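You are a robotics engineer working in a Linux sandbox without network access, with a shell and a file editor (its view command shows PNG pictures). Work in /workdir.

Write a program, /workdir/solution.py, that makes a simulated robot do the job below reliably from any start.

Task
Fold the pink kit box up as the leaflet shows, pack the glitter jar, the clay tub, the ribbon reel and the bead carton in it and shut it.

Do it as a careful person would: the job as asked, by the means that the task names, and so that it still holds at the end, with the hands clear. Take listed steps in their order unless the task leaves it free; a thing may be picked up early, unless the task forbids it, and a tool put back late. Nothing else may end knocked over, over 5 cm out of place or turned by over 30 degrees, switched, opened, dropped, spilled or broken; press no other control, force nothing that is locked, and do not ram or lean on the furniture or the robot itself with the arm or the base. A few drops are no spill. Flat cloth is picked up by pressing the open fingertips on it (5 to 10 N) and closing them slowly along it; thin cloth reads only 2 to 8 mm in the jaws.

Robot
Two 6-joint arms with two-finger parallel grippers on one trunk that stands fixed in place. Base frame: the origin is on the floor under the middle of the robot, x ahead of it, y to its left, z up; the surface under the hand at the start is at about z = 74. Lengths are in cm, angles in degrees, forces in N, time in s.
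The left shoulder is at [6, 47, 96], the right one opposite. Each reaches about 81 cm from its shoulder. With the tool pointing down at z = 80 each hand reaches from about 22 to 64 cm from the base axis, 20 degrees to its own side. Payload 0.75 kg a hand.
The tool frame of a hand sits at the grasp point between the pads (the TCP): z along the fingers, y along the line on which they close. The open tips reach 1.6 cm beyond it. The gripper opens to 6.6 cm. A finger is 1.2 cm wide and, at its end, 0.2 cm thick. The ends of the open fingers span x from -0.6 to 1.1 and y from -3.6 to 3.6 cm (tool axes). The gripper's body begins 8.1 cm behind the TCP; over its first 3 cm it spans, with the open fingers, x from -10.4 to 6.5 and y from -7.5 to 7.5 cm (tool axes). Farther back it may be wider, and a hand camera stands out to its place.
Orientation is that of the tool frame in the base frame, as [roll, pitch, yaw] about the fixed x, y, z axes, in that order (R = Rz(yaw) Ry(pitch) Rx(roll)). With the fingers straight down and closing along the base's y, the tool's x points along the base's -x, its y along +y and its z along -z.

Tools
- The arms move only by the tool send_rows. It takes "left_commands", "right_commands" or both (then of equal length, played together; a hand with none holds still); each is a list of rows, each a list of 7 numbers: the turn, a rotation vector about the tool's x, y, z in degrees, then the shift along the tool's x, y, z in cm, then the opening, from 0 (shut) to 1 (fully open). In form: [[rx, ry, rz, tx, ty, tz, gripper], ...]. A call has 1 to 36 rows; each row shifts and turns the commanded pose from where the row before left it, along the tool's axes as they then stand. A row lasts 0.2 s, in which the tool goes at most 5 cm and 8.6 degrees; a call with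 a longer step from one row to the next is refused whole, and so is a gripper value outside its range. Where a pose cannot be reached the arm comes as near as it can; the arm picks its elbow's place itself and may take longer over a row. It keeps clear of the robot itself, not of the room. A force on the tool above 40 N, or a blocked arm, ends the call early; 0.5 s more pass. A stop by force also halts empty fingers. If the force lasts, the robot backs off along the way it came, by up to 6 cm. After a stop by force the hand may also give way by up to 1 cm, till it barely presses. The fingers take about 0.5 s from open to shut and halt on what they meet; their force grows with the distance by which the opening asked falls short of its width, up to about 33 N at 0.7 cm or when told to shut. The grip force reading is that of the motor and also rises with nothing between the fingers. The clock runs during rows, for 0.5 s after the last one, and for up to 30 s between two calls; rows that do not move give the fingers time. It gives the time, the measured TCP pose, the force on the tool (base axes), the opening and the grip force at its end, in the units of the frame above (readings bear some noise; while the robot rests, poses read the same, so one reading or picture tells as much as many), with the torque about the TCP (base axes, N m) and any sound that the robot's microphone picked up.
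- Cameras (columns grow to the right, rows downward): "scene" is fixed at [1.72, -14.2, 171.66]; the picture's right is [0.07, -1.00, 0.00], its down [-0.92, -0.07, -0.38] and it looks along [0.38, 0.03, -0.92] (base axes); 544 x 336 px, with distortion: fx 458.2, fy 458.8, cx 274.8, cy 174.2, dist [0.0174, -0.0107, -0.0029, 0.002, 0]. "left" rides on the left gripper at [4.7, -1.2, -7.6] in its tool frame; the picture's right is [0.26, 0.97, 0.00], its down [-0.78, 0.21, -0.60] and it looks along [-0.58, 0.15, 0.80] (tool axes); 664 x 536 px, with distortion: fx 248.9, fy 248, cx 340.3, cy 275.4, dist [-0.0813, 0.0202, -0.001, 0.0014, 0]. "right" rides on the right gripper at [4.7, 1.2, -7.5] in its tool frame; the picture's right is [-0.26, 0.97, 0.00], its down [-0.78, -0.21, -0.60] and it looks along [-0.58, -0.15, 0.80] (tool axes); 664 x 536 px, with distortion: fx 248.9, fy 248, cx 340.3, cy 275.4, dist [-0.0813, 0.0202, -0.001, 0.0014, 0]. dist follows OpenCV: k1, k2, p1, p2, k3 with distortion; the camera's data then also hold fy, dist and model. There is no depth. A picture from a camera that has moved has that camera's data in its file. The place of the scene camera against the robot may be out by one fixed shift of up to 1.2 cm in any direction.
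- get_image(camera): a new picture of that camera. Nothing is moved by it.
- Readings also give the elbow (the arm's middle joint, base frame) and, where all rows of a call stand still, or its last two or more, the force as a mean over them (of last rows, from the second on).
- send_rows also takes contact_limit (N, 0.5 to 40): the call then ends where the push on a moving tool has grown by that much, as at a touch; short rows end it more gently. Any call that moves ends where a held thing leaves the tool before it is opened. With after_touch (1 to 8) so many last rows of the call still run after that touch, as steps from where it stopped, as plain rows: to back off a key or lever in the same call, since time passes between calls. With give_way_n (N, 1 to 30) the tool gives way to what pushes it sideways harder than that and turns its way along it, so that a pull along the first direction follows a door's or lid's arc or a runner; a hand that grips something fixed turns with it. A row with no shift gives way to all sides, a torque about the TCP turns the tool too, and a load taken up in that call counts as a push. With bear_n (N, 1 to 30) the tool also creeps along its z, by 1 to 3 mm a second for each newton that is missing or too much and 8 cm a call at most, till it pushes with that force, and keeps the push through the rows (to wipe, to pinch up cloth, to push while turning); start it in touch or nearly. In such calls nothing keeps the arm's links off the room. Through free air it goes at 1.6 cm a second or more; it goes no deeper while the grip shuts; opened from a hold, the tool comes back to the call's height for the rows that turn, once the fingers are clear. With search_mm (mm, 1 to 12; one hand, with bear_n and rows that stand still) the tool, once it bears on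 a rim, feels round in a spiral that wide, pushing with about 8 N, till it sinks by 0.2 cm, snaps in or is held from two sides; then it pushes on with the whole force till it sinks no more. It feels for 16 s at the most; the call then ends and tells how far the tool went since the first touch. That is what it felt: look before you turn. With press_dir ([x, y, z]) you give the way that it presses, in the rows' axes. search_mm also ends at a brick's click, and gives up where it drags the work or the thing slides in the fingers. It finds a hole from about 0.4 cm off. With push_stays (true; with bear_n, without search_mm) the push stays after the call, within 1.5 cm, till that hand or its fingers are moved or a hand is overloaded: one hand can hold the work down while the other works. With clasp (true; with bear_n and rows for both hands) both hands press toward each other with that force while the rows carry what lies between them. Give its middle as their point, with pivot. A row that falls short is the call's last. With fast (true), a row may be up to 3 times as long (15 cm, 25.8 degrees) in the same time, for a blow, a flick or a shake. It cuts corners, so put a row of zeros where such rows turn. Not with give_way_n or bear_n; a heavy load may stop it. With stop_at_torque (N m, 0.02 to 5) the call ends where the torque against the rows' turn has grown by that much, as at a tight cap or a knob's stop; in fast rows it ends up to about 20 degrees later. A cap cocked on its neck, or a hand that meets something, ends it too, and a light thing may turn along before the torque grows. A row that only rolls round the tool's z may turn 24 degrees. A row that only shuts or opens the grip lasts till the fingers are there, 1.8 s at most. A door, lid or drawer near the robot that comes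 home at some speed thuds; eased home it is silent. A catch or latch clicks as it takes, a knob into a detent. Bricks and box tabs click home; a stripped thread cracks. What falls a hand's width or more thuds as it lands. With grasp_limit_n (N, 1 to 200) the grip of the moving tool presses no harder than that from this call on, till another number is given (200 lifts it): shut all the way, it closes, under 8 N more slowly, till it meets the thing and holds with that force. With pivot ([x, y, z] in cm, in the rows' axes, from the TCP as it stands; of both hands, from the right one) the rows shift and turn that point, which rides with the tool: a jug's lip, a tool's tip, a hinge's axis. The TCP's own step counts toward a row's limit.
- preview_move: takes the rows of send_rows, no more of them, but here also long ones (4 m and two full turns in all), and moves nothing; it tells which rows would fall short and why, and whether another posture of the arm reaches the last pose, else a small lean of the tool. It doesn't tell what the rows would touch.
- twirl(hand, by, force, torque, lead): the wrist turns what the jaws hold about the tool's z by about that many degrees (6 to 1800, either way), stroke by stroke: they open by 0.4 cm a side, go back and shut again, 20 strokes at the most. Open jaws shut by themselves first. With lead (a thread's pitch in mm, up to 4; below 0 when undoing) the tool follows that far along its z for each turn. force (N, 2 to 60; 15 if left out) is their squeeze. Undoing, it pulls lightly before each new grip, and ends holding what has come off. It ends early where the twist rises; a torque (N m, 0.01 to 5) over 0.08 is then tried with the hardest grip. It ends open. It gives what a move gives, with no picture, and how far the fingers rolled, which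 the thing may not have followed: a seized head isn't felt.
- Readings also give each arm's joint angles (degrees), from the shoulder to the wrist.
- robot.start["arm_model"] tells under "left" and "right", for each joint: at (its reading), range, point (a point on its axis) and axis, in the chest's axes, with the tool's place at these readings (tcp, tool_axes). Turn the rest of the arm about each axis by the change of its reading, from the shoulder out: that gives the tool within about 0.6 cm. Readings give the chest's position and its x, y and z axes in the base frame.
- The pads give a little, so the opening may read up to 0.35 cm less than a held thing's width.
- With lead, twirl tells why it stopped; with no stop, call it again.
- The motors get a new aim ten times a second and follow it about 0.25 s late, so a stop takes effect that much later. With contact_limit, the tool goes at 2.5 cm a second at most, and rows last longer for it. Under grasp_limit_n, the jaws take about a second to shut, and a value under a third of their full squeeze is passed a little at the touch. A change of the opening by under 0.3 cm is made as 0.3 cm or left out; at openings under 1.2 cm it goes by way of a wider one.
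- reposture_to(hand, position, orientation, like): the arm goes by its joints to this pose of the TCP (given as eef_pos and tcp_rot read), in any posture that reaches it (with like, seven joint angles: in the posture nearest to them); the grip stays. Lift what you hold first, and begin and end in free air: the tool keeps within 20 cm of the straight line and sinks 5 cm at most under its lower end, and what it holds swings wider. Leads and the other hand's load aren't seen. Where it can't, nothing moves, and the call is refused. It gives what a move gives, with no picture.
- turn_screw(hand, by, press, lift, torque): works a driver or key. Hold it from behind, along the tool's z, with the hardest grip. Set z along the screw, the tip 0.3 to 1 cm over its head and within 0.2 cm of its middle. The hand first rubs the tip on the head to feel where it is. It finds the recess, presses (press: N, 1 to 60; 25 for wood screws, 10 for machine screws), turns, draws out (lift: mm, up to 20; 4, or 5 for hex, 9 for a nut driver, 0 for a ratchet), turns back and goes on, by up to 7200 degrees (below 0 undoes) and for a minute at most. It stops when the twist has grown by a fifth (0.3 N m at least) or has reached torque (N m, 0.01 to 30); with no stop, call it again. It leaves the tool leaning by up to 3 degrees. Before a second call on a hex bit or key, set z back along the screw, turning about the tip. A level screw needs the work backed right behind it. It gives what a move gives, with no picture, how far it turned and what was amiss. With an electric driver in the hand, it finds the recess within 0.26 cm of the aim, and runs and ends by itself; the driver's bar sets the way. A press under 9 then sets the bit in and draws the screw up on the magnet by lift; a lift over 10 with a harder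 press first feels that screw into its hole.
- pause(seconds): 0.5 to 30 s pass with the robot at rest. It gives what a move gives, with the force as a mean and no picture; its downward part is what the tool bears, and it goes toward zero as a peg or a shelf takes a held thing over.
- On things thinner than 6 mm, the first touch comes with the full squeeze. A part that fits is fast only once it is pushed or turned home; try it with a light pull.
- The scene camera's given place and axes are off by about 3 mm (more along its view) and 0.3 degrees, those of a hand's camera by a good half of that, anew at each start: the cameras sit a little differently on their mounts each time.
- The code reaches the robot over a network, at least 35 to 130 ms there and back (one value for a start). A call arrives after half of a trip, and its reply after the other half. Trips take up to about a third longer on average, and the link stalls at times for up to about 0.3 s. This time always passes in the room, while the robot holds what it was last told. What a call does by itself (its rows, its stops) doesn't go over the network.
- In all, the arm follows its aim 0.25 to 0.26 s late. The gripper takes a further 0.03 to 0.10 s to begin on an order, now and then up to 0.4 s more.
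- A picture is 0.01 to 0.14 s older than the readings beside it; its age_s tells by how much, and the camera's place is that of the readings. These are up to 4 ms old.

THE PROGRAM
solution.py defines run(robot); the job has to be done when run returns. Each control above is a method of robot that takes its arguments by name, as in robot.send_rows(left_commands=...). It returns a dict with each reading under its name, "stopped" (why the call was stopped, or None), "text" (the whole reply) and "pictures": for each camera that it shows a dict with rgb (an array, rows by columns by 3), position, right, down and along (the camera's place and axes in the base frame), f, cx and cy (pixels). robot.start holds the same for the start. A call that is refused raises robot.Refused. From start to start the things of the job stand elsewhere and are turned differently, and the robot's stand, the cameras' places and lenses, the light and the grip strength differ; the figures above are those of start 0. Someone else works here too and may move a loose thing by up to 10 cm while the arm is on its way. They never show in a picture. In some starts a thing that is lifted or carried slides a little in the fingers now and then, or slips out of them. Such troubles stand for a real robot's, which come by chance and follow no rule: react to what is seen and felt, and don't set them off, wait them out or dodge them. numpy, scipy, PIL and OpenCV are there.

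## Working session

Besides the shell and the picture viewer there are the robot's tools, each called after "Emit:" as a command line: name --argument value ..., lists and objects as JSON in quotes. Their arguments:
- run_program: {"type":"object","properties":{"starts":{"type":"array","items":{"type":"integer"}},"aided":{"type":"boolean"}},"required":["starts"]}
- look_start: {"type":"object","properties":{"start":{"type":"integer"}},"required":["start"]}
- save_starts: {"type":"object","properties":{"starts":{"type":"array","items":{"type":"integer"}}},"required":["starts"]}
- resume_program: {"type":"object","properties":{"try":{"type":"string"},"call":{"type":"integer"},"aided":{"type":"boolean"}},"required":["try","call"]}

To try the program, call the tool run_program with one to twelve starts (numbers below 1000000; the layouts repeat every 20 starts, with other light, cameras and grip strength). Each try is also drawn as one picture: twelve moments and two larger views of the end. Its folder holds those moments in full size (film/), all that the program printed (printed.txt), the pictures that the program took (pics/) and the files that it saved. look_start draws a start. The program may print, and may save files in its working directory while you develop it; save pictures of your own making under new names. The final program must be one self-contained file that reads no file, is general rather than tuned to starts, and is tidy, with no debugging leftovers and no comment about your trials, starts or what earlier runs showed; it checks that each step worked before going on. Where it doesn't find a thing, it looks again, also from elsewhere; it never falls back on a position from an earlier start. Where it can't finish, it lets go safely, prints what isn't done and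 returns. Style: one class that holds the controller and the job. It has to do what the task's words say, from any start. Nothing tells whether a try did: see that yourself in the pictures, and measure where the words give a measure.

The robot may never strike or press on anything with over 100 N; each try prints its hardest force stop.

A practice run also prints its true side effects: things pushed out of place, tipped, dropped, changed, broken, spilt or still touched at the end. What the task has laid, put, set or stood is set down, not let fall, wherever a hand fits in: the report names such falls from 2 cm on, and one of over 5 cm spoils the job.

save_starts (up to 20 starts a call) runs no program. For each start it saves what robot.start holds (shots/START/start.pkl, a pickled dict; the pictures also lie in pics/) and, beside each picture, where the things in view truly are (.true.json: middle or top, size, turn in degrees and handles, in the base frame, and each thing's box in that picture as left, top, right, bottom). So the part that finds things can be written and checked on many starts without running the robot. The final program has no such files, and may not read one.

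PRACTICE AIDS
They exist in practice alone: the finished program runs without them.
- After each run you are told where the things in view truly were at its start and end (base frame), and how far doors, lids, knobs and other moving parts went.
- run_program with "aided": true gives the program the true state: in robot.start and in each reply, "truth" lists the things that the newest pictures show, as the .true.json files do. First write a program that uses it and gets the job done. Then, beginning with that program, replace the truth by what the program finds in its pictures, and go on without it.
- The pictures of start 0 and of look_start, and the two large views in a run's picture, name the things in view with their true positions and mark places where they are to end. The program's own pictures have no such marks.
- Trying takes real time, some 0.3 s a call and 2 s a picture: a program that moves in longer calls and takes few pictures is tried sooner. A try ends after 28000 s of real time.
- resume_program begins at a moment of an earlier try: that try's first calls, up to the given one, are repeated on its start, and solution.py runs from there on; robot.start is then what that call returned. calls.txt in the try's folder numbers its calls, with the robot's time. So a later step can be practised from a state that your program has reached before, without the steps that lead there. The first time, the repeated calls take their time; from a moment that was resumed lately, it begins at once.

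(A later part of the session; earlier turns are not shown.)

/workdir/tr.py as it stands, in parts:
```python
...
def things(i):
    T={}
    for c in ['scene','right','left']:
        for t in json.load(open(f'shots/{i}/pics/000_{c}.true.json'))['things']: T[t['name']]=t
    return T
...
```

View /workdir/v/a.png

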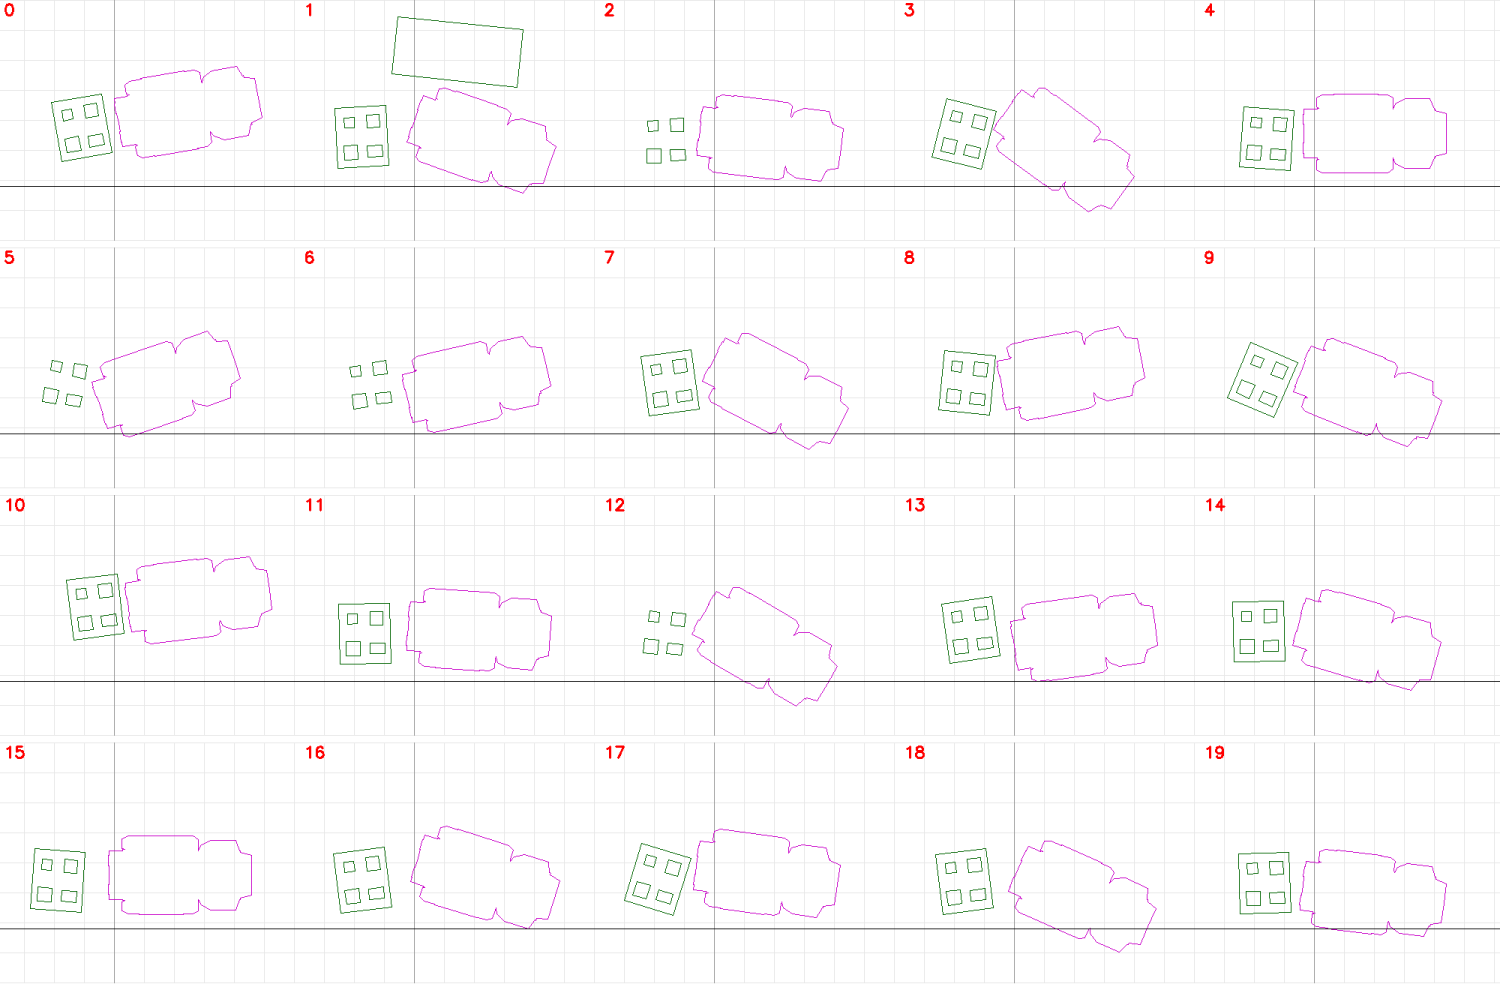

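```bash
cd /workdir && ls && cat src/ctl.py
```

```text
__pycache__
dry.py
e.py
e1.py
e2.py
ex.py
geo.py
kin.py
lg
lib0.py
mk
mont.py
pics
runs
sh
shots
solution.py
src
start0
t1.py
t2.py
t3.py
t4.py
t5.py
tr.py
v
import cv2
import numpy as np

HANDS = ("left", "right")
JOINTS = [0, 1, 3, 4, 5, 6]
TABLE = 74.0
TIP = 1.6            # finger ends beyond the TCP
SPAN = 6.6           # full opening
STIFFNESS = np.array([0.9, 5.2, 4.4, 0.25, 0.85, 0.2])   # N m per degree
UP = np.array([0.0, 0.0, 1.0])


def vec(*values):
    return np.array(values, float)


def unit(v):
    v = np.asarray(v, float)
    return v / np.linalg.norm(v)


def turn(v):
    """Rotation matrix of a rotation vector in degrees."""
    return cv2.Rodrigues(np.radians(np.asarray(v, float)))[0]


def turn_of(matrix):
    """Rotation vector, in degrees, of a rotation matrix."""
    skew = vec(matrix[2, 1] - matrix[1, 2], matrix[0, 2] - matrix[2, 0], matrix[1, 0] - matrix[0, 1]) / 2
    sine, cosine = np.linalg.norm(skew), (np.trace(matrix) - 1) / 2
    if sine < 1e-4:
        return np.degrees(skew if cosine > 0 else cv2.Rodrigues(matrix)[0].ravel())
    return np.degrees(np.arctan2(sine, cosine)) * skew / sine


def from_rpy(angles):
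    return turn([0, 0, angles[2]]) @ turn([0, angles[1], 0]) @ turn([angles[0], 0, 0])


def nearest_rotation(matrix):
    u, _, v = np.linalg.svd(matrix)
    return u @ v


def tool_axes(along, closing):
    z = unit(along)
    y = unit(np.asarray(closing, float) - z * np.dot(closing, z))
    return np.c_[np.cross(y, z), y, z]


DOWN = tool_axes([0, 0, -1], [0, 1, 0])


class Unfinished(Exception):
    """A step of the job could not be done."""


class Job:
    def __init__(self, robot):
        self.robot = robot
        self.reading = robot.start
        self.model, self.command, self.aim, self.grip = {}, {}, {}, {}
        self.offset, self.lag, self.lean, self.push = {}, {}, {}, {}
        chest = np.array(robot.start["chest position"], float)
        for hand in HANDS:
            m = robot.start["arm_model"][hand]
            self.model[hand] = dict(
                at=np.array(m["at"])[JOINTS], range=np.array(m["range"])[JOINTS],
                point=np.array(m["point"])[JOINTS] + chest, axis=[unit(m["axis"][j]) for j in JOINTS],
                tcp=np.array(m["tcp"]) + chest, axes=nearest_rotation(np.array(m["tool_axes"]).T))
            self.offset[hand] = np.zeros(6)
            self.lag[hand] = np.array([[-0.1, -1.0, -0.45, -0.25, -0.3, -0.2], [0.1, 0.4, 0.5, 0.25, 0.3, 0.2]])
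            self.lean[hand] = np.zeros(6)
            self.push[hand] = np.zeros(3)
            self.grip[hand] = min(SPAN, self.reading[hand + "_width"])
            self.command[hand] = self.read_pose(hand)
            self.aim[hand] = self.pose(hand)

    # ---------------------------------------------------------------- kinematics

    def forward(self, hand, q, jacobian=False):
        m = self.model[hand]
        rot, shift, axes, points = np.eye(3), np.zeros(3), [], []
        for axis, point, angle in zip(m["axis"], m["point"], q - m["at"]):
            axes.append(rot @ axis)
            points.append(rot @ point + shift)
            step = turn(axis * angle)
            shift = shift + rot @ (point - step @ point)
            rot = rot @ step
        pos = rot @ m["tcp"] + shift
        if not jacobian:
            return pos, rot @ m["axes"]
        axes = np.array(axes)
        return pos, rot @ m["axes"], np.r_[np.radians(np.cross(axes, pos - np.array(points)).T), axes.T]

    def inverse(self, hand, pos, rot, q):
        """Joint angles near q for a TCP pose, and how far they miss it."""
        for _ in range(40):
            p, r, jac = self.forward(hand, q, True)
            miss = np.r_[pos - p, turn_of(rot @ r.T)]
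            if abs(miss).max() < 1e-3:
                break
            step = np.linalg.solve(jac.T @ jac + 1e-5 * np.eye(6), jac.T @ miss)
            q = q + step * min(1.0, 15 / abs(step).max())
        return q, abs(miss).max()

    def read_pose(self, hand):
        return np.array(self.reading[hand + "_eef_pos"], float), from_rpy(self.reading[hand + "_tcp_rot"])

    def joints(self, hand):
        """Motor angles, refined by the finer reading of the pose."""
        return self.inverse(hand, *self.read_pose(hand), np.array(self.reading[hand + "_joint angles"], float)[JOINTS])[0]

    def pose(self, hand):
        """Where the TCP truly is."""
        return self.forward(hand, self.joints(hand) + self.offset[hand])

    def force(self, hand):
        return np.array(self.reading[hand + "_contact_force"], float)

    def width(self, hand):
        return self.reading[hand + "_width"]

    # ---------------------------------------------------------------- motion

    def interpolate(self, hand, stops, step, swing):
        """Poses, row by row, through stops given as (position, axes, opening, push)."""
        (p0, r0), g0, f0 = self.aim[hand], self.grip[hand], self.push[hand]
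        track = []
        for stop in stops:
            p1, r1, g1, f1 = (list(stop) + [None] * 3)[:4]
            p1 = p0 if p1 is None else np.asarray(p1, float)
            r1 = r0 if r1 is None else r1
            g1 = g0 if g1 is None else g1
            f1 = np.zeros(3) if f1 is None else np.asarray(f1, float)
            spin = turn_of(r0.T @ r1)
            count = int(max(1, np.ceil(np.linalg.norm(p1 - p0) / step - 1e-6), np.ceil(np.linalg.norm(spin) / swing - 1e-6)))
            for s in np.arange(1, count + 1) / count:
                track.append((p0 + s * (p1 - p0), r0 @ turn(s * spin), g0 + s * (g1 - g0), f0 + s * (f1 - f0)))
            p0, r0, g0, f0 = p1, r1, g1, f1
        return track

    def rows_for(self, hand, track):
        """Rows that make the true tool follow a track despite joint offsets and friction."""
        last = self.joints(hand) + self.offset[hand]
        lean, lag, (p0, r0) = self.lean[hand], self.lag[hand], self.command[hand]
        limits, rows, states = self.model[hand]["range"], [], []
        for pos, rot, opening, push in track:
            q, miss = self.inverse(hand, pos, rot, last)
            motor = q - self.offset[hand]
            if miss > 0.05 or (motor < limits[:, 0] + 1).any() or (motor > limits[:, 1] - 1).any():
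                raise Unfinished(f"the {hand} hand cannot reach {np.round(pos, 1)} {np.round(motor)}")
            lean = np.clip(lean + (q - last) / 0.12, -1, 1)
            last = q
            motor = motor + lag.mean(0) + lean * (lag[1] - lag[0]) / 2
            if push.any():
                jac = self.forward(hand, q, True)[2]
                lever = np.degrees(jac[:3]) + np.cross(jac[3:].T, TIP * rot[:, 2]).T
                motor = motor + lever.T @ push / 100 / STIFFNESS
            p1, r1 = self.forward(hand, motor)
            spin = turn_of(r0.T @ r1)
            count = int(max(1, np.ceil(np.linalg.norm(p1 - p0) / 4.9), np.ceil(np.linalg.norm(spin) / 8.5)))
            for k in range(count):
                shift = (r0 @ turn(spin * k / count)).T @ (p1 - p0) / count
                rows.append([float(x) for x in (*spin / count, *shift, np.clip(opening / SPAN, 0, 1))])
                states.append(((p0 + (p1 - p0) * (k + 1) / count, r0 @ turn(spin * (k + 1) / count)),
                               (pos, rot), opening, push, lean, motor))
            p0, r0 = p1, r1
        return rows, states

    def play(self, paths, step=3.0, swing=7.0, free=True, **options):
        """Run paths of one hand or both; False if the robot stopped on the way."""
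        plans = {h: self.rows_for(h, self.interpolate(h, stops, step, swing)) for h, stops in paths.items()}
        length = max(len(rows) for rows, _ in plans.values())
        before = {h: self.joints(h) for h in plans}
        for rows, states in plans.values():
            while len(rows) < length:
                rows.append([0.0] * 6 + rows[-1][6:])
                states.append(states[-1])
        for first in range(0, length, 36):
            self.reading = self.robot.send_rows(
                **{h + "_commands": rows[first:first + 36] for h, (rows, _) in plans.items()}, **options)
            short = "out of reach" in self.reading["text"] or "fell short" in self.reading["text"]
            for h, (_, states) in plans.items():
                self.command[h], self.aim[h], self.grip[h], self.push[h], self.lean[h], _ = states[min(first + 36, length) - 1]
            self.note_move(plans)
            if self.reading["stopped"] or short:
                for h in plans:
                    self.command[h], self.aim[h], self.push[h] = self.read_pose(h), self.pose(h), np.zeros(3)
                return False
        if free:
            for h, (_, states) in plans.items():
                now = self.joints(h)
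                for j in np.flatnonzero((abs(self.lean[h]) == 1) & (abs(now - before[h]) > 0.1)):
                    side = int(self.lean[h][j] > 0)
                    change = states[-1][5][j] - now[j] - self.lag[h][side, j]
                    self.lag[h][side, j] += 0.8 * change
                    self.lag[h][1 - side, j] += 0.4 * change
        return True

    def move(self, hand, pos=None, rot=None, opening=None, push=None, **options):
        return self.play({hand: [(pos, rot, opening, push)]}, **options)

    def settle(self, hand, within=0.1):
        """Repeat the last aim till the tool is there."""
        for _ in range(3):
            if np.linalg.norm(self.pose(hand)[0] - self.aim[hand][0]) < within:
                return
            self.move(hand)

    def note_move(self, plans):
        pass
```

```bash
cd /workdir && cat src/dev.py && cat ex.py && cat e.py && cat mk && cat dry.py && cat lg && cat sh
```

```text
import pickle, os, copy, glob
np.set_printoptions(precision=2,suppress=True,linewidth=200)
LOG=open('log.txt','w',buffering=1)
def say(*a): print(*a,file=LOG)
SHORT={'left side':'LS','right side':'RS','left front ear':'LFE','right front ear':'RFE','left back ear':'LBE','right back ear':'RBE','front wall':'FW','wall top':'WT','inner wall':'IW','back wall':'BW','lid':'LID','left lid wing':'LW','right lid wing':'RW','lid flap':'FL'}
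class Dev(Job):
    def __init__(s,robot):
        s.T={}; s.shots=[]; s.moves=[]; s.states={}; s.n=0; s.quiet=False
        super().__init__(robot); s.see(robot.start)
    def see(s,r):
        s.fresh=set()
        for t in r.get('truth',[]):
            n=t['name'].replace('pink kit box ',''); s.T[n]=t; s.fresh.add(n)
    def angles(s):
        b=s.T.get('pink kit box',{})
        return ' '.join(f"{SHORT[n]}={t['now']:.0f}"+('' if n in s.fresh else '?') for n,t in s.T.items() if 'now' in t and abs(t['now'])>0.5)+f" | box {b.get('centre')} yaw {(b.get('yaw',0)+360)%360-180} tilt {b.get('tilt')}"
    def note_move(s,plans):
        s.n+=1; L=s.reading; s.see(L)
        extra=[l for l in L['text'].split('\n') if not l.startswith(('left_','right_','chest','clock','left joints','right joints','stops so'))]
        for h in plans:
            p,R=s.pose(h); a=s.aim[h]
            s.moves.append((h,s.command[h],s.aim[h],s.push[h],{k:v for k,v in L.items() if k not in('pictures','truth')}))
            say(f'#{s.n} t={L["clock"]}',h[0],'at',p,'err',p-a[0],np.round(turn_of(R@a[1].T),1),'F',L[h+'_contact_force'],'w',L[h+'_width'],L[h+'_finger_force'],extra or '')
        s.keep()
        if L.get('truth') and not s.quiet: say('      ',s.angles())
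    def pic(s,cam,tag=''):
        s.n+=1; r=s.robot.get_image(camera=cam); s.see(r); p=r['pictures'][cam]
        cv2.imwrite(f'p_{tag}_{cam}.png',p['rgb'][:,:,::-1])
        s.shots.append((tag,cam,p,{k:v for k,v in s.reading.items() if k not in('pictures','text','truth')},r.get('truth')))
        s.keep(); say(f'#{s.n} PIC',cam,tag,s.angles()); return p
    def true_box(s):
        b=s.T['pink kit box']; return vec(*b['centre'][:2],74.),turn([0,0,b['yaw']+180])
    def keep(s):
        s.states[s.n]=copy.deepcopy({k:v for k,v in s.__dict__.items() if k not in('robot','reading','shots','moves','states')})
    def restore(s,run,n):
        s.__dict__.update(pickle.load(open(glob.glob(f'/workdir/runs/{run}*/states.pkl')[0],'rb'))[n])
    def save(s):
        pickle.dump(s.states,open('states.pkl','wb'))
        pickle.dump(s.shots,open('shots.pkl','wb')); pickle.dump((s.robot.start['arm_model'],s.moves),open('moves.pkl','wb'))
    def cal4(s):
        s.offset={'right':vec(0.39,0.18,-0.43,-1.18,0.49,0.86),'left':vec(-0.22,-0.7,0.46,1.26,-0.36,-0.7)}
        for h in HANDS: s.aim[h]=s.pose(h)
def run(robot):
    c=Dev(robot)
    try: exp(c)
    finally: c.save()
def torques(c,h):
    q=c.joints(h); jac=c.forward(h,q,True)[2]
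    return np.degrees(jac[:3]).T@c.force(h)/100+jac[3:].T@np.array(c.reading[h+'_ft_torque'])
def pinch(c,h,edge,out,L,lim,amax,press=12,a0=-3,swing=5,inset=6.0,flip=1,tag='',short=0.5,lift=0.,most=30,side=0):
    # lift: height of the contact above the hinge
    o,B=c.true_box(); u=B@vec(*out,0); ax=np.cross(u,UP); e=o+B@vec(*edge,0)
    base=e-u*inset; d=inset-L
    def at(z,ang,w):
        R=turn(ax*ang)@turn(u*side)@tool_axes(-UP,u*flip)
        return base+UP*z+R@vec(0,flip*w/2,-TIP),R,w
    P=[0,0,-press]
    c.move(h,*at(5,a0,6.6)); c.move(h,*at(.8,a0,6.6),step=1)
    c.move(h,*at(.3,a0,6.6),push=P,free=False,step=.3)
    c.move(h,*at(.3,a0,inset)[:2],inset-short,push=P,free=False,grasp_limit_n=lim,step=.1)
    w0=c.width(h); res=[]
    for lo,hi in zip([0]+amax[:-1],amax):
        st=[]
        for th in np.arange(lo+swing,hi+.1,swing):
            t=np.radians(th); x,z=d+L*np.cos(t)-lift*np.sin(t),L*np.sin(t)+lift*np.cos(t)
            w=np.sqrt(x*x+z*z-lift**2); ang=np.degrees(np.arctan2(z-.3,x)-np.arctan2(lift,w))
            if ang>most: ang=most; w=x*np.cos(np.radians(most))+(z-.3)*np.sin(np.radians(most))
            st.append((*at(.3,ang,w)[:2],w-short,P))
        c.play({h:st},free=False,swing=8)
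        res.append((c.angles().split('|')[0],c.width(h),c.reading[h+'_finger_force'],float(c.force(h)[2])))
    p,R=c.aim[h]
    c.play({h:[(p+UP*0.8+u*.3,R,c.grip[h]),(p+UP*1.0+u*.3,R,6.6),(p+UP*5+u*2,tool_axes(-UP,u*flip))]},free=False)
    say('TRIAL',tag,lim,press,short,'w0',w0,res,'after',c.angles())
def pin(c,h,xy,along,opening=5.,press=18):
    o,B=c.true_box(); z=B@unit(along); R=tool_axes(z,np.cross(z,UP)); tip=o+B@vec(*xy,.3)
    c.move(h,tip-z*TIP+[0,0,7],R,opening); c.move(h,tip-z*TIP+[0,0,1.2],step=1.5)
    c.move(h,tip-z*TIP+[0,0,.4],push=[0,0,-press],step=.3,free=False)
def unpin(c,h):
    c.move(h,c.aim[h][0]+UP*7,free=False)
def quick(c,h,edge,out,L,lim,top,press=12,a0=-3,swing=8,inset=6.2,flip=1,tag='',short=0.5,side=0,hold=0,**kw):
    o,B=c.true_box(); u=B@vec(*out,0); ax=np.cross(u,UP); e=o+B@vec(*edge,0)
    base=e-u*inset; d=inset-L
    def at(z,ang,w):
        R=turn(ax*ang)@turn(u*side)@tool_axes(-UP,u*flip)
        return base+UP*z+R@vec(0,flip*w/2,-TIP),R,w
    P=[0,0,-press]
    c.move(h,*at(4,a0,6.6)); c.move(h,*at(.8,a0,6.6),step=1)
    c.move(h,*at(.3,a0,6.6),push=P,free=False,step=.3)
    c.move(h,*at(.3,a0,inset)[:2],inset-short,push=P,free=False,grasp_limit_n=lim,step=.1)
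    w0=c.width(h); st=[]
    for th in np.arange(swing,top+.1,swing):
        t=np.radians(th); x,z=d+L*np.cos(t),L*np.sin(t); w=np.hypot(x,z); ang=np.degrees(np.arctan2(z-.3,x))
        st.append((*at(.3,ang,w)[:2],w-short,P))
    c.play({h:st},free=False,swing=8.4,**kw)
    res=(c.angles().split('|')[0],c.width(h),round(w,2),c.reading[h+'_finger_force'],float(c.force(h)[2]))
    p,R=c.aim[h]
    c.play({h:[(p+UP*0.8+u*.3,R,c.grip[h]),(p+UP*1.0+u*.3,R,6.6),(p+UP*5+u*2,tool_axes(-UP,u*flip))]},free=False)
    say('TRIAL',tag,lim,press,short,'w0',w0,res,'after',c.angles())
def sweep(c,h,key,hinge,out,L,tops,flip,w=4.5,side=0):
    first=True
    for top in tops:
        top,hold=top if type(top)==tuple else (top,0)
        o,B=c.true_box(); a0=c.T[key]['now']; u=B@vec(*out,0); H=o+B@vec(*hinge,0)
        R=turn(u*side)@tool_axes(-UP,u*flip)
        def at(x,z): return H+u*x+UP*z+R@vec(0,flip*w/2,-TIP)
        def arc(a):
            t=np.radians(a); e=np.interp(a,[20,90],[1.5,1.0])
            return at(L*np.cos(t)+.15*np.sin(t),max(.3,.15+L*np.sin(t)-e)) if a<=90 else at((L-1)*np.cos(t)+.15*np.sin(t),.15+(L-1)*np.sin(t)-.15*np.cos(t))
        if first:
            first=False
            c.move(h,arc(a0)+u*.8+UP*6,R,w); c.move(h,arc(a0)+u*.8,step=1.5)
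        c.play({h:[(arc(a),None,None,-2*u*np.sin(np.radians(a))+2*UP*np.cos(np.radians(a))) for a in list(np.arange(a0,top,12))+[top]]},free=False)
        if hold: c.reading=c.robot.pause(seconds=hold); c.note_move({h:0})
        a1=c.T[key]['now']; tq=torques(c,h)[0]/(c.pose(h)[0][1]+47)*100; c.pic('left' if h=='right' else 'right',f'{SHORT[key]}{top}')
        lo=max(20,a1*.6-18)
        c.play({h:[(arc(a),) for a in np.arange(top,lo,-15)]+[(arc(lo)+u*.5,)]},free=False)
        say('TRIAL',key,top,hold,a1,'Fx',round(tq,1),c.angles())
    c.move(h,c.aim[h][0]+UP*8)
def slow(c,h,edge,out,L,lim,ths,key,press=12,a0=-3,inset=6.2,flip=1,tag='',short=0.5,side=0,inward=0):
    o,B=c.true_box(); u=B@vec(*out,0); ax=np.cross(u,UP); e=o+B@vec(*edge,0)
    base=e-u*inset; d=inset-L
    def at(z,ang,w):
        R=turn(ax*ang)@turn(u*side)@tool_axes(-UP,u*flip)
        return base+UP*z+R@vec(0,flip*w/2,-TIP),R,w
    P=[0,0,-press]
    def rep(th):
        p,R=c.pose(h); w=c.width(h); o,B=c.true_box(); H=o+B@vec(*edge,0)-u*L
        a=p+R@vec(0,flip*w/2,TIP)-H; b=p+R@vec(0,-flip*w/2,TIP)-H; t=c.T[key]['now']
        say(f'TRIAL  cmd {th} got {t:.1f} edge z {L*np.sin(np.radians(t)):.2f} tip {a@u:.2f} {a[2]:.2f} slip {a[2]-L*np.sin(np.radians(t)):.2f} inner {b@u:.2f} {b[2]:.2f} w {w} N {c.reading[h+"_finger_force"]} Fz {c.force(h)[2]} t {c.reading["clock"]}')
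    c.move(h,*at(4,a0,6.6)); c.move(h,*at(.8,a0,6.6),step=1)
    c.move(h,*at(.3,a0,6.6),push=P,free=False,step=.3)
    P=P-u*inward
    c.move(h,*at(.3,a0,inset)[:2],inset-short,push=P,free=False,grasp_limit_n=lim,step=.1); rep(0)
    for th in ths:
        t=np.radians(th); x,z=d+L*np.cos(t),L*np.sin(t); w=np.hypot(x,z); ang=np.degrees(np.arctan2(z-.3,x))
        c.move(h,*at(.3,ang,w)[:2],inset-short,P,free=False); rep(th)
        if th>8 and c.T[key]['now']<2: break
    p,R=c.aim[h]
    c.play({h:[(p+UP*0.8+u*.3,R,c.grip[h]),(p+UP*1.0+u*.3,R,6.6),(p+UP*5+u*2,tool_axes(-UP,u*flip))]},free=False)
    say('TRIAL',tag,lim,press,short,'after',c.angles())
def exp(c):
    c.cal4(); c.move('left',[30,25,95],DOWN); c.move('right',[25,-48,100],DOWN); c.pic('scene','s')
    for lim,press,inw in ((13,25,4),(18,27,6)):
        slow(c,'right',(13.16,-2),(1,0),4.5,lim,[4,8,12,15,18,21,24,27,30,35,40,45],'left side',press=press,flip=-1,tag='side',short=1.4,inward=inw)
        if c.T['left side']['now']>10: break
    if c.T['left side']['now']>10:
        pin(c,'left',(-3,1),(0,-1,-.9))
        sweep(c,'right','left side',(8.65,-1),(1,0),4.5,(90,(90,5),(90,20),130,150,(150,10),170),-1)
        unpin(c,'left')
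    else:
        slow(c,'right',(10.8,-12.53),(0,-1),5.15,4,[3,6,9,12,15,20,25,30,35,40],'left back ear',press=14,flip=-1,tag='ear',short=1.,side=8)
        pin(c,'left',(1,1),(0,-1,-.9))
        sweep(c,'right','left back ear',(10.8,-7.35),(0,-1),5.15,(90,90,(90,5),(90,20),130,(130,10)),-1,w=3)
        unpin(c,'left')
#!/bin/bash
cd /workdir; cat src/ctl.py src/dev.py ex.py ${1:-e.py} > solution.py; python3 -m py_compile solution.py
import pickle,sys,os,copy,numpy as np
os.makedirs('/tmp/dry',exist_ok=True)
src=open('/workdir/solution.py').read(); start=pickle.load(open(f'/workdir/shots/{sys.argv[1]}/start.pkl','rb'))
sys.path.insert(0,'/workdir'); import tr
T=tr.things(int(sys.argv[1])); os.chdir('/tmp/dry'); G={}; exec(compile(src,'/workdir/solution.py','exec'),G)
from scipy.spatial.transform import Rotation as Rot
for n in G['SHORT']:
    T['pink kit box '+n]=dict(name='pink kit box '+n,now=float(sys.argv[2]) if sys.argv[2:] else 30.)
class Refused(Exception): pass
class R:
    Refused=Refused
    def __init__(s):
        s.start=start; start['truth']=list(T.values()); s.r=dict(start); s.J=G['Job'](s); s.q={h:s.J.joints(h) for h in ('left','right')}; s.r['stopped']=None; s.r['text']=''
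    def send_rows(s,**k):
        s.r=dict(s.r); n=0
        for h in ('left','right'):
            if h+'_commands' not in k: continue
            p=np.array(s.r[h+'_eef_pos'],float); M=G['from_rpy'](s.r[h+'_tcp_rot']); n=len(k[h+'_commands'])
            for row in k[h+'_commands']:
                p=p+M@np.array(row[3:6]); M=M@G['turn'](row[:3]); s.q[h]=s.J.inverse(h,p,M,s.q[h])[0]
            s.r[h+'_eef_pos']=p; s.r[h+'_tcp_rot']=Rot.from_matrix(M).as_euler('xyz',degrees=True); s.r[h+'_width']=row[6]*6.6
            s.r[h+'_joint angles']=np.insert(s.q[h],2,0)
        s.r['clock']+=n*.2+.5
        return s.r
    def get_image(s,camera): return s.r
    def pause(s,seconds): return s.r
G['run'](R()); print('dry ok')
#!/bin/bash
d=$(ls -d /workdir/runs/${1}* | tail -1)
python3 - "$d" "${2:-0}" "${3:-100000}" <<'P'
import sys,re
L=open(sys.argv[1]+'/log.txt').read().split('\n'); out=[]
for l in L:
    if l.startswith('    ') and out: out[-1]+=' ||'+l.strip()
    else: out.append(l)
n=0
for l in out:
    m=re.match(r'#(\d+)',l)
    if m: n=int(m.group(1))
    if int(sys.argv[2])<=n<=int(sys.argv[3]): print(re.sub(r'\[ ','[',re.sub(r' +',' ',l)).replace(', ',' ')[:260])
P
#!/usr/bin/env python3
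import sys,glob,os
sys.path.insert(0,'/workdir')
from mont import mont
# sh RUN cols scale tags...
d=sorted(glob.glob(f'/workdir/runs/{sys.argv[1]}*'))[-1]
fs=sorted(glob.glob(d+'/p_*.png'),key=os.path.getmtime)
if sys.argv[4:]: fs=[f for t in sys.argv[4:] for f in sorted(glob.glob(f'{d}/p_{t}*.png'),key=os.path.getmtime)]
import cv2
ims=[]
for f in fs:
    im=cv2.imread(f)
    if 'scene' not in f: im=im[::-1,::-1].copy()
    cv2.putText(im,f.split('/')[-1][2:-4],(5,24),0,.8,(0,255,255),2); ims.append(im)
mont(ims,'/workdir/v/a.png',int(sys.argv[2]),float(sys.argv[3]))
```

```bash
cd /workdir && cat geo.py && cat tr.py && cat mont.py && ls runs && ls runs/016* && python3 -c "
import tr,json
T=tr.things(4)
for k,v in T.items(): print(k,v)
"
```

```text
import numpy as np,cv2,pickle
from scipy.spatial.transform import Rotation as Rot
def cam(p):
    K=np.array([[p['f'],0,p['cx']],[0,p['fy'],p['cy']],[0,0,1]]); R=np.c_[p['right'],p['down'],p['along']]
    U,_,V=np.linalg.svd(R); return K,np.array(p['dist'],float),U@V,np.array(p['position'],float)
def proj(p,P,R=None,t=None):
    K,D,R0,t0=cam(p); R=R0 if R is None else R; t=t0 if t is None else t
    X=(np.array(P,float).reshape(-1,3)-t)@R; x=X[:,:2]/X[:,2:]; r2=(x**2).sum(1)
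    k1,k2,p1,p2,k3=D; f=1+k1*r2+k2*r2**2+k3*r2**3
    u=x[:,0]*f+2*p1*x[:,0]*x[:,1]+p2*(r2+2*x[:,0]**2); v=x[:,1]*f+p1*(r2+2*x[:,1]**2)+2*p2*x[:,0]*x[:,1]
    return np.c_[u*K[0,0]+K[0,2],v*K[1,1]+K[1,2]]
def rect(p,o,B,xr,yr,s,z=0.3,R=None,t=None):
    # image: columns = -y, rows = -x
    ys=np.arange(yr[1],yr[0],-1/s); xs=np.arange(xr[1],xr[0],-1/s); Y,X=np.meshgrid(ys,xs)
    P=np.c_[X.ravel(),Y.ravel(),np.full(X.size,z)]@B.T+o
    uv=proj(p,P,R,t).astype(np.float32)
    return cv2.remap(p['rgb'],uv[:,0].reshape(X.shape),uv[:,1].reshape(X.shape),cv2.INTER_CUBIC)[:,:,::-1].copy()
from scipy.optimize import least_squares
from scipy.ndimage import map_coordinates
HALF=[(0,17.25),(3.1,17.25),(3.1,17.5),(6.5,17.5),(6.5,17.25),(8.2,17.25),(8.2,12.85),(8.5,12.85),(8.5,12.2),None,(8.85,13.0),(12.0,13.0),(13.0,11.2),(13.0,7.35),(13.15,7.35),(13.15,-7.35),(13.0,-7.35),(13.0,-10.6),(11.9,-12.35),(8.85,-12.35),None,(8.2,-12.5),(10.0,-13.3),(11.7,-16.5),(11.7,-24.8),(8.2,-26.1),(8.2,-26.5),(7.6,-26.5),(6.6,-30.1),(0,-30.1)]
def segs(H=HALF):
    S=[]
    for a,b in zip(H[:-1],H[1:]):
        if a and b: S.append((a,b)); S.append(((-b[0],b[1]),(-a[0],a[1])))
    return np.array(S,float)
def pinkness(rgb):
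    f=cv2.GaussianBlur(rgb.astype(np.float32),(0,0),0.7)
    return (f[...,0]-f[...,1]),f.sum(2)/3
def fit(p,o,B,S,R=None,t=None,ranges=(25,14,8,4,3,3),z=0.3):
    K,D,R0,t0=cam(p); R=R0 if R is None else R; t=t0 if t is None else t
    pk,lum=pinkness(p['rgb']); P=[];T=[]
    for a,b in S:
        L=np.linalg.norm(b-a)
        if L<1.2: continue
        for s in np.linspace(0.3/L,1-0.3/L,int(L/0.3)): P.append([*(a+s*(b-a)),z]);T.append([*((b-a)/L),0])
    P=np.array(P)@B.T+o;T=np.array(T)@B.T; N=np.cross([0,0,1],T)
    for rg in ranges:
        Q=P.copy(); Q[((t-P)*N).sum(1)>0,2]-=z
        uv=proj(p,Q,R,t); d=proj(p,Q+.01*T,R,t)-uv; d/=np.linalg.norm(d,axis=1)[:,None]; n=np.c_[-d[:,1],d[:,0]]
        n*=np.sign((n*(proj(p,Q+.01*N,R,t)-uv)).sum(1))[:,None]
        ss=np.arange(-rg-3,rg+3.01,.5); G=uv[:,None]+ss[None,:,None]*n[:,None]
        a=map_coordinates(pk,[G[...,1],G[...,0]],order=1,cval=np.nan); l=map_coordinates(lum,[G[...,1],G[...,0]],order=1,cval=np.nan)
        g=np.nan_to_num(a[:,4:-8]-a[:,8:-4])*(l[:,12:]>70)*(a[:,12:]<15); k=g.argmax(1); i=np.arange(len(k))
        X=(Q-t)@R
        ok=(g[i,k]>14)&(k>0)&(k<g.shape[1]-1)&(X[:,2]>0)&(np.hypot(X[:,0],X[:,1])<1.9*X[:,2])
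        k=np.clip(k,1,g.shape[1]-2); gm,g0,gp=g[i,k-1],g[i,k],g[i,k+1]
        s=ss[6:-6][k]+.25*(gm-gp)/np.minimum(gm-2*g0+gp,-1e-6)
        m=(uv+s[:,None]*n)[ok]
        def res(x): return ((proj(p,Q[ok],R@Rot.from_rotvec(x[:3]).as_matrix(),t+x[3:])-m)*n[ok]).sum(1)
        r=least_squares(lambda x:np.r_[res(x),x[:3]*10,x[3:]*.5],np.zeros(6),loss='cauchy',f_scale=max(.5,rg/6))
        R=R@Rot.from_rotvec(r.x[:3]).as_matrix(); t=t+r.x[3:]
    return R,t,ok.sum(),np.median(abs(res(np.zeros(6))))
import json,pickle,numpy as np
def things(i):
    T={}
    for c in ['scene','right','left']:
        for t in json.load(open(f'shots/{i}/pics/000_{c}.true.json'))['things']: T[t['name']]=t
    return T
if __name__=='__main__':
  allnames=set()
  for i in range(20):
    T=things(i); allnames|=set(T)
    d=pickle.load(open(f'shots/{i}/start.pkl','rb'))
    b=T['pink kit box']
    print(i,b['centre'][:2],b['size'][:2],round((b['yaw']+360)%360-180),'|',[ (T[n]['centre'][:2]) for n in ['glitter jar','clay tub','ribbon reel','bead carton']],T['bead carton']['yaw'],np.round(d['pictures']['scene']['position']),d['pictures']['scene']['f'],d['pictures']['left']['f'],d['left_eef_pos'],d['right_eef_pos'])
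  print(allnames)
  print({(n,tuple(things(i)[n]['size'])) for i in range(20) for n in ['glitter jar','clay tub','ribbon reel','bead carton']})
  # parts in the box frame
  P={}
  for i in range(20):
    T=things(i); b=T['pink kit box']; a=np.radians(b['yaw']+180); R=np.array([[np.cos(a),-np.sin(a)],[np.sin(a),np.cos(a)]])
    for n,t in T.items():
        if 'pivot' in t:
            P.setdefault(n,[]).append(np.r_[(np.array(t['centre'][:2])-b['centre'][:2])@R,(np.array(t['pivot'][:2])-b['centre'][:2])@R,np.array(t['axis'][:2])@R,(np.array(t.get('handles',[[np.nan]*3])[0][:2])-b['centre'][:2])@R,t['shut_open']])
  for n,v in sorted(P.items()): print(n[13:],len(v),np.round(np.mean(v,0),2))
import cv2,numpy as np,sys
def mont(files,out,cols=3,scale=1.0,rot=False,crop=None):
    ims=[]
    for f in files:
        im=cv2.imread(f) if isinstance(f,str) else f
        if crop: im=im[crop[1]:crop[3],crop[0]:crop[2]]
        if rot: im=np.ascontiguousarray(im[::-1,::-1])
        im=cv2.resize(im,None,fx=scale,fy=scale,interpolation=cv2.INTER_AREA if scale<1 else cv2.INTER_CUBIC)
        if isinstance(f,str): cv2.putText(im,f.split('/')[-1][:-4],(4,14),0,0.5,(0,255,255),1)
        ims.append(im)
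    H=max(i.shape[0] for i in ims);W=max(i.shape[1] for i in ims)
    cols=min(cols,len(ims)); rows=-(-len(ims)//cols); M=np.zeros((rows*H,cols*W,3),np.uint8)
    for k,im in enumerate(ims): M[k//cols*H:k//cols*H+im.shape[0],k%cols*W:k%cols*W+im.shape[1]]=im
    cv2.imwrite(out,M)
if __name__=='__main__':
    mont(sys.argv[3:],'v/a.png',int(sys.argv[1]),float(sys.argv[2]))
002_start0
003_start4
004_start15
004_start2
004_start4
005_start4
006_start4
007_start4
008_start4
009_start4
010_start4
011_start4
012_start4
013_start4
014_start4
015_start4
016_start4
calls.txt
film
film.png
log.txt
moves.pkl
p_LS130_left.png
p_LS150_left.png
p_LS170_left.png
p_LS90_left.png
p_s_scene.png
pics
printed.txt
shots.pkl
solution.py
states.pkl
pink kit box {'name': 'pink kit box', 'centre': [35.5, -13.9, 74.1], 'size': [17.3, 15.3, 0.3], 'yaw': -180.0, 'tilt': 0, 'foot_top_z': [74.0, 74.3], 'box': [23, -11, 196, 190]}
glitter jar {'name': 'glitter jar', 'centre': [39.1, 19.3, 76.5], 'size': [3.4, 3.4, 3.3], 'yaw': -94.0, 'tilt': 0, 'foot_top_z': [74.9, 78.2], 'box': [343, 186, 366, 216]}
pink kit box inside {'name': 'pink kit box inside', 'top': [35.5, -14.1, 74.3], 'size': [14.6, 11.6], 'yaw': -180.0}
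clay tub {'name': 'clay tub', 'centre': [38.5, 11.3, 76.4], 'size': [4.4, 4.4, 3.1], 'yaw': -94.0, 'tilt': 0, 'foot_top_z': [74.9, 78.0], 'box': [285, 165, 318, 201]}
ribbon reel {'name': 'ribbon reel', 'centre': [29.1, 20.0, 75.9], 'size': [4.7, 4.7, 2.1], 'yaw': -94.0, 'tilt': 0, 'foot_top_z': [74.9, 77.0], 'box': [363, 109, 401, 151]}
bead carton {'name': 'bead carton', 'centre': [28.5, 12.1, 76.0], 'size': [5.0, 3.6, 2.2], 'yaw': -94.0, 'tilt': 0, 'foot_top_z': [74.9, 77.1], 'box': [299, 82, 347, 130]}
kit goods board {'name': 'kit goods board', 'centre': [33.8, 15.7, 74.4], 'size': [17.0, 20.0, 0.9], 'yaw': -94.0, 'tilt': 0, 'foot_top_z': [74.0, 74.9], 'box': [268, 47, 430, 233]}
pink kit box right side {'name': 'pink kit box right side', 'centre': [24.6, -14.0, 74.1], 'moves': 'turns', 'axis': [-0.01, 1.0, 0.0], 'pivot': [26.8, -13.9, 74.1], 'now': 0.0, 'shut_open': [90.0, 0.0], 'box': [26, -11, 180, 46]}
pink kit box right front ear {'name': 'pink kit box right front ear', 'centre': [24.5, -3.8, 74.1], 'handles': [[24.9, -1.5, 74.1]], 'moves': 'turns', 'axis': [1.0, 0.01, 0.0], 'pivot': [24.5, -6.6, 74.1], 'now': -0.0, 'shut_open': [90.0, 0.0], 'box': [171, -3, 229, 60]}
pink kit box front wall {'name': 'pink kit box front wall', 'centre': [35.4, -4.0, 74.1], 'moves': 'turns', 'axis': [1.0, 0.01, 0.0], 'pivot': [35.4, -6.2, 74.1], 'now': -0.0, 'shut_open': [90.0, 0.0], 'box': [174, 46, 224, 195]}
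pink kit box inner wall {'name': 'pink kit box inner wall', 'centre': [35.4, 1.2, 74.1], 'handles': [[35.4, 2.6, 74.1]], 'moves': 'turns', 'axis': [1.0, 0.01, 0.0], 'pivot': [35.4, -1.0, 74.1], 'now': 0.0, 'shut_open': [90.0, 0.0], 'box': [219, 61, 260, 195]}
pink kit box wall top {'name': 'pink kit box wall top', 'centre': [35.4, -1.4, 74.1], 'moves': 'turns', 'axis': [1.0, 0.01, 0.0], 'pivot': [35.4, -1.7, 74.1], 'now': -0.0, 'shut_open': [90.0, 0.0], 'box': [213, 61, 226, 193]}
pink kit box right back ear {'name': 'pink kit box right back ear', 'centre': [24.6, -23.8, 74.1], 'handles': [[25.1, -25.7, 74.1]], 'moves': 'turns', 'axis': [-1.0, -0.01, 0.0], 'pivot': [24.5, -21.3, 74.1], 'now': 0.0, 'shut_open': [90.0, 0.0]}
pink kit box back wall {'name': 'pink kit box back wall', 'centre': [35.5, -23.8, 74.1], 'moves': 'turns', 'axis': [-1.0, -0.01, 0.0], 'pivot': [35.5, -21.5, 74.1], 'now': -0.0, 'shut_open': [90.0, 0.0], 'box': [-25, -20, 89, 163]}
pink kit box left side {'name': 'pink kit box left side', 'centre': [46.4, -13.8, 74.1], 'moves': 'turns', 'axis': [0.01, -1.0, 0.0], 'pivot': [44.1, -13.8, 74.1], 'now': 0.0, 'shut_open': [90.0, 0.0], 'box': [90, 160, 189, 202]}
pink kit box left front ear {'name': 'pink kit box left front ear', 'centre': [46.3, -3.6, 74.1], 'handles': [[45.4, -1.4, 74.1]], 'moves': 'turns', 'axis': [1.0, 0.01, 0.0], 'pivot': [46.4, -6.5, 74.1], 'now': -0.0, 'shut_open': [90.0, 0.0], 'box': [187, 186, 223, 198]}
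```

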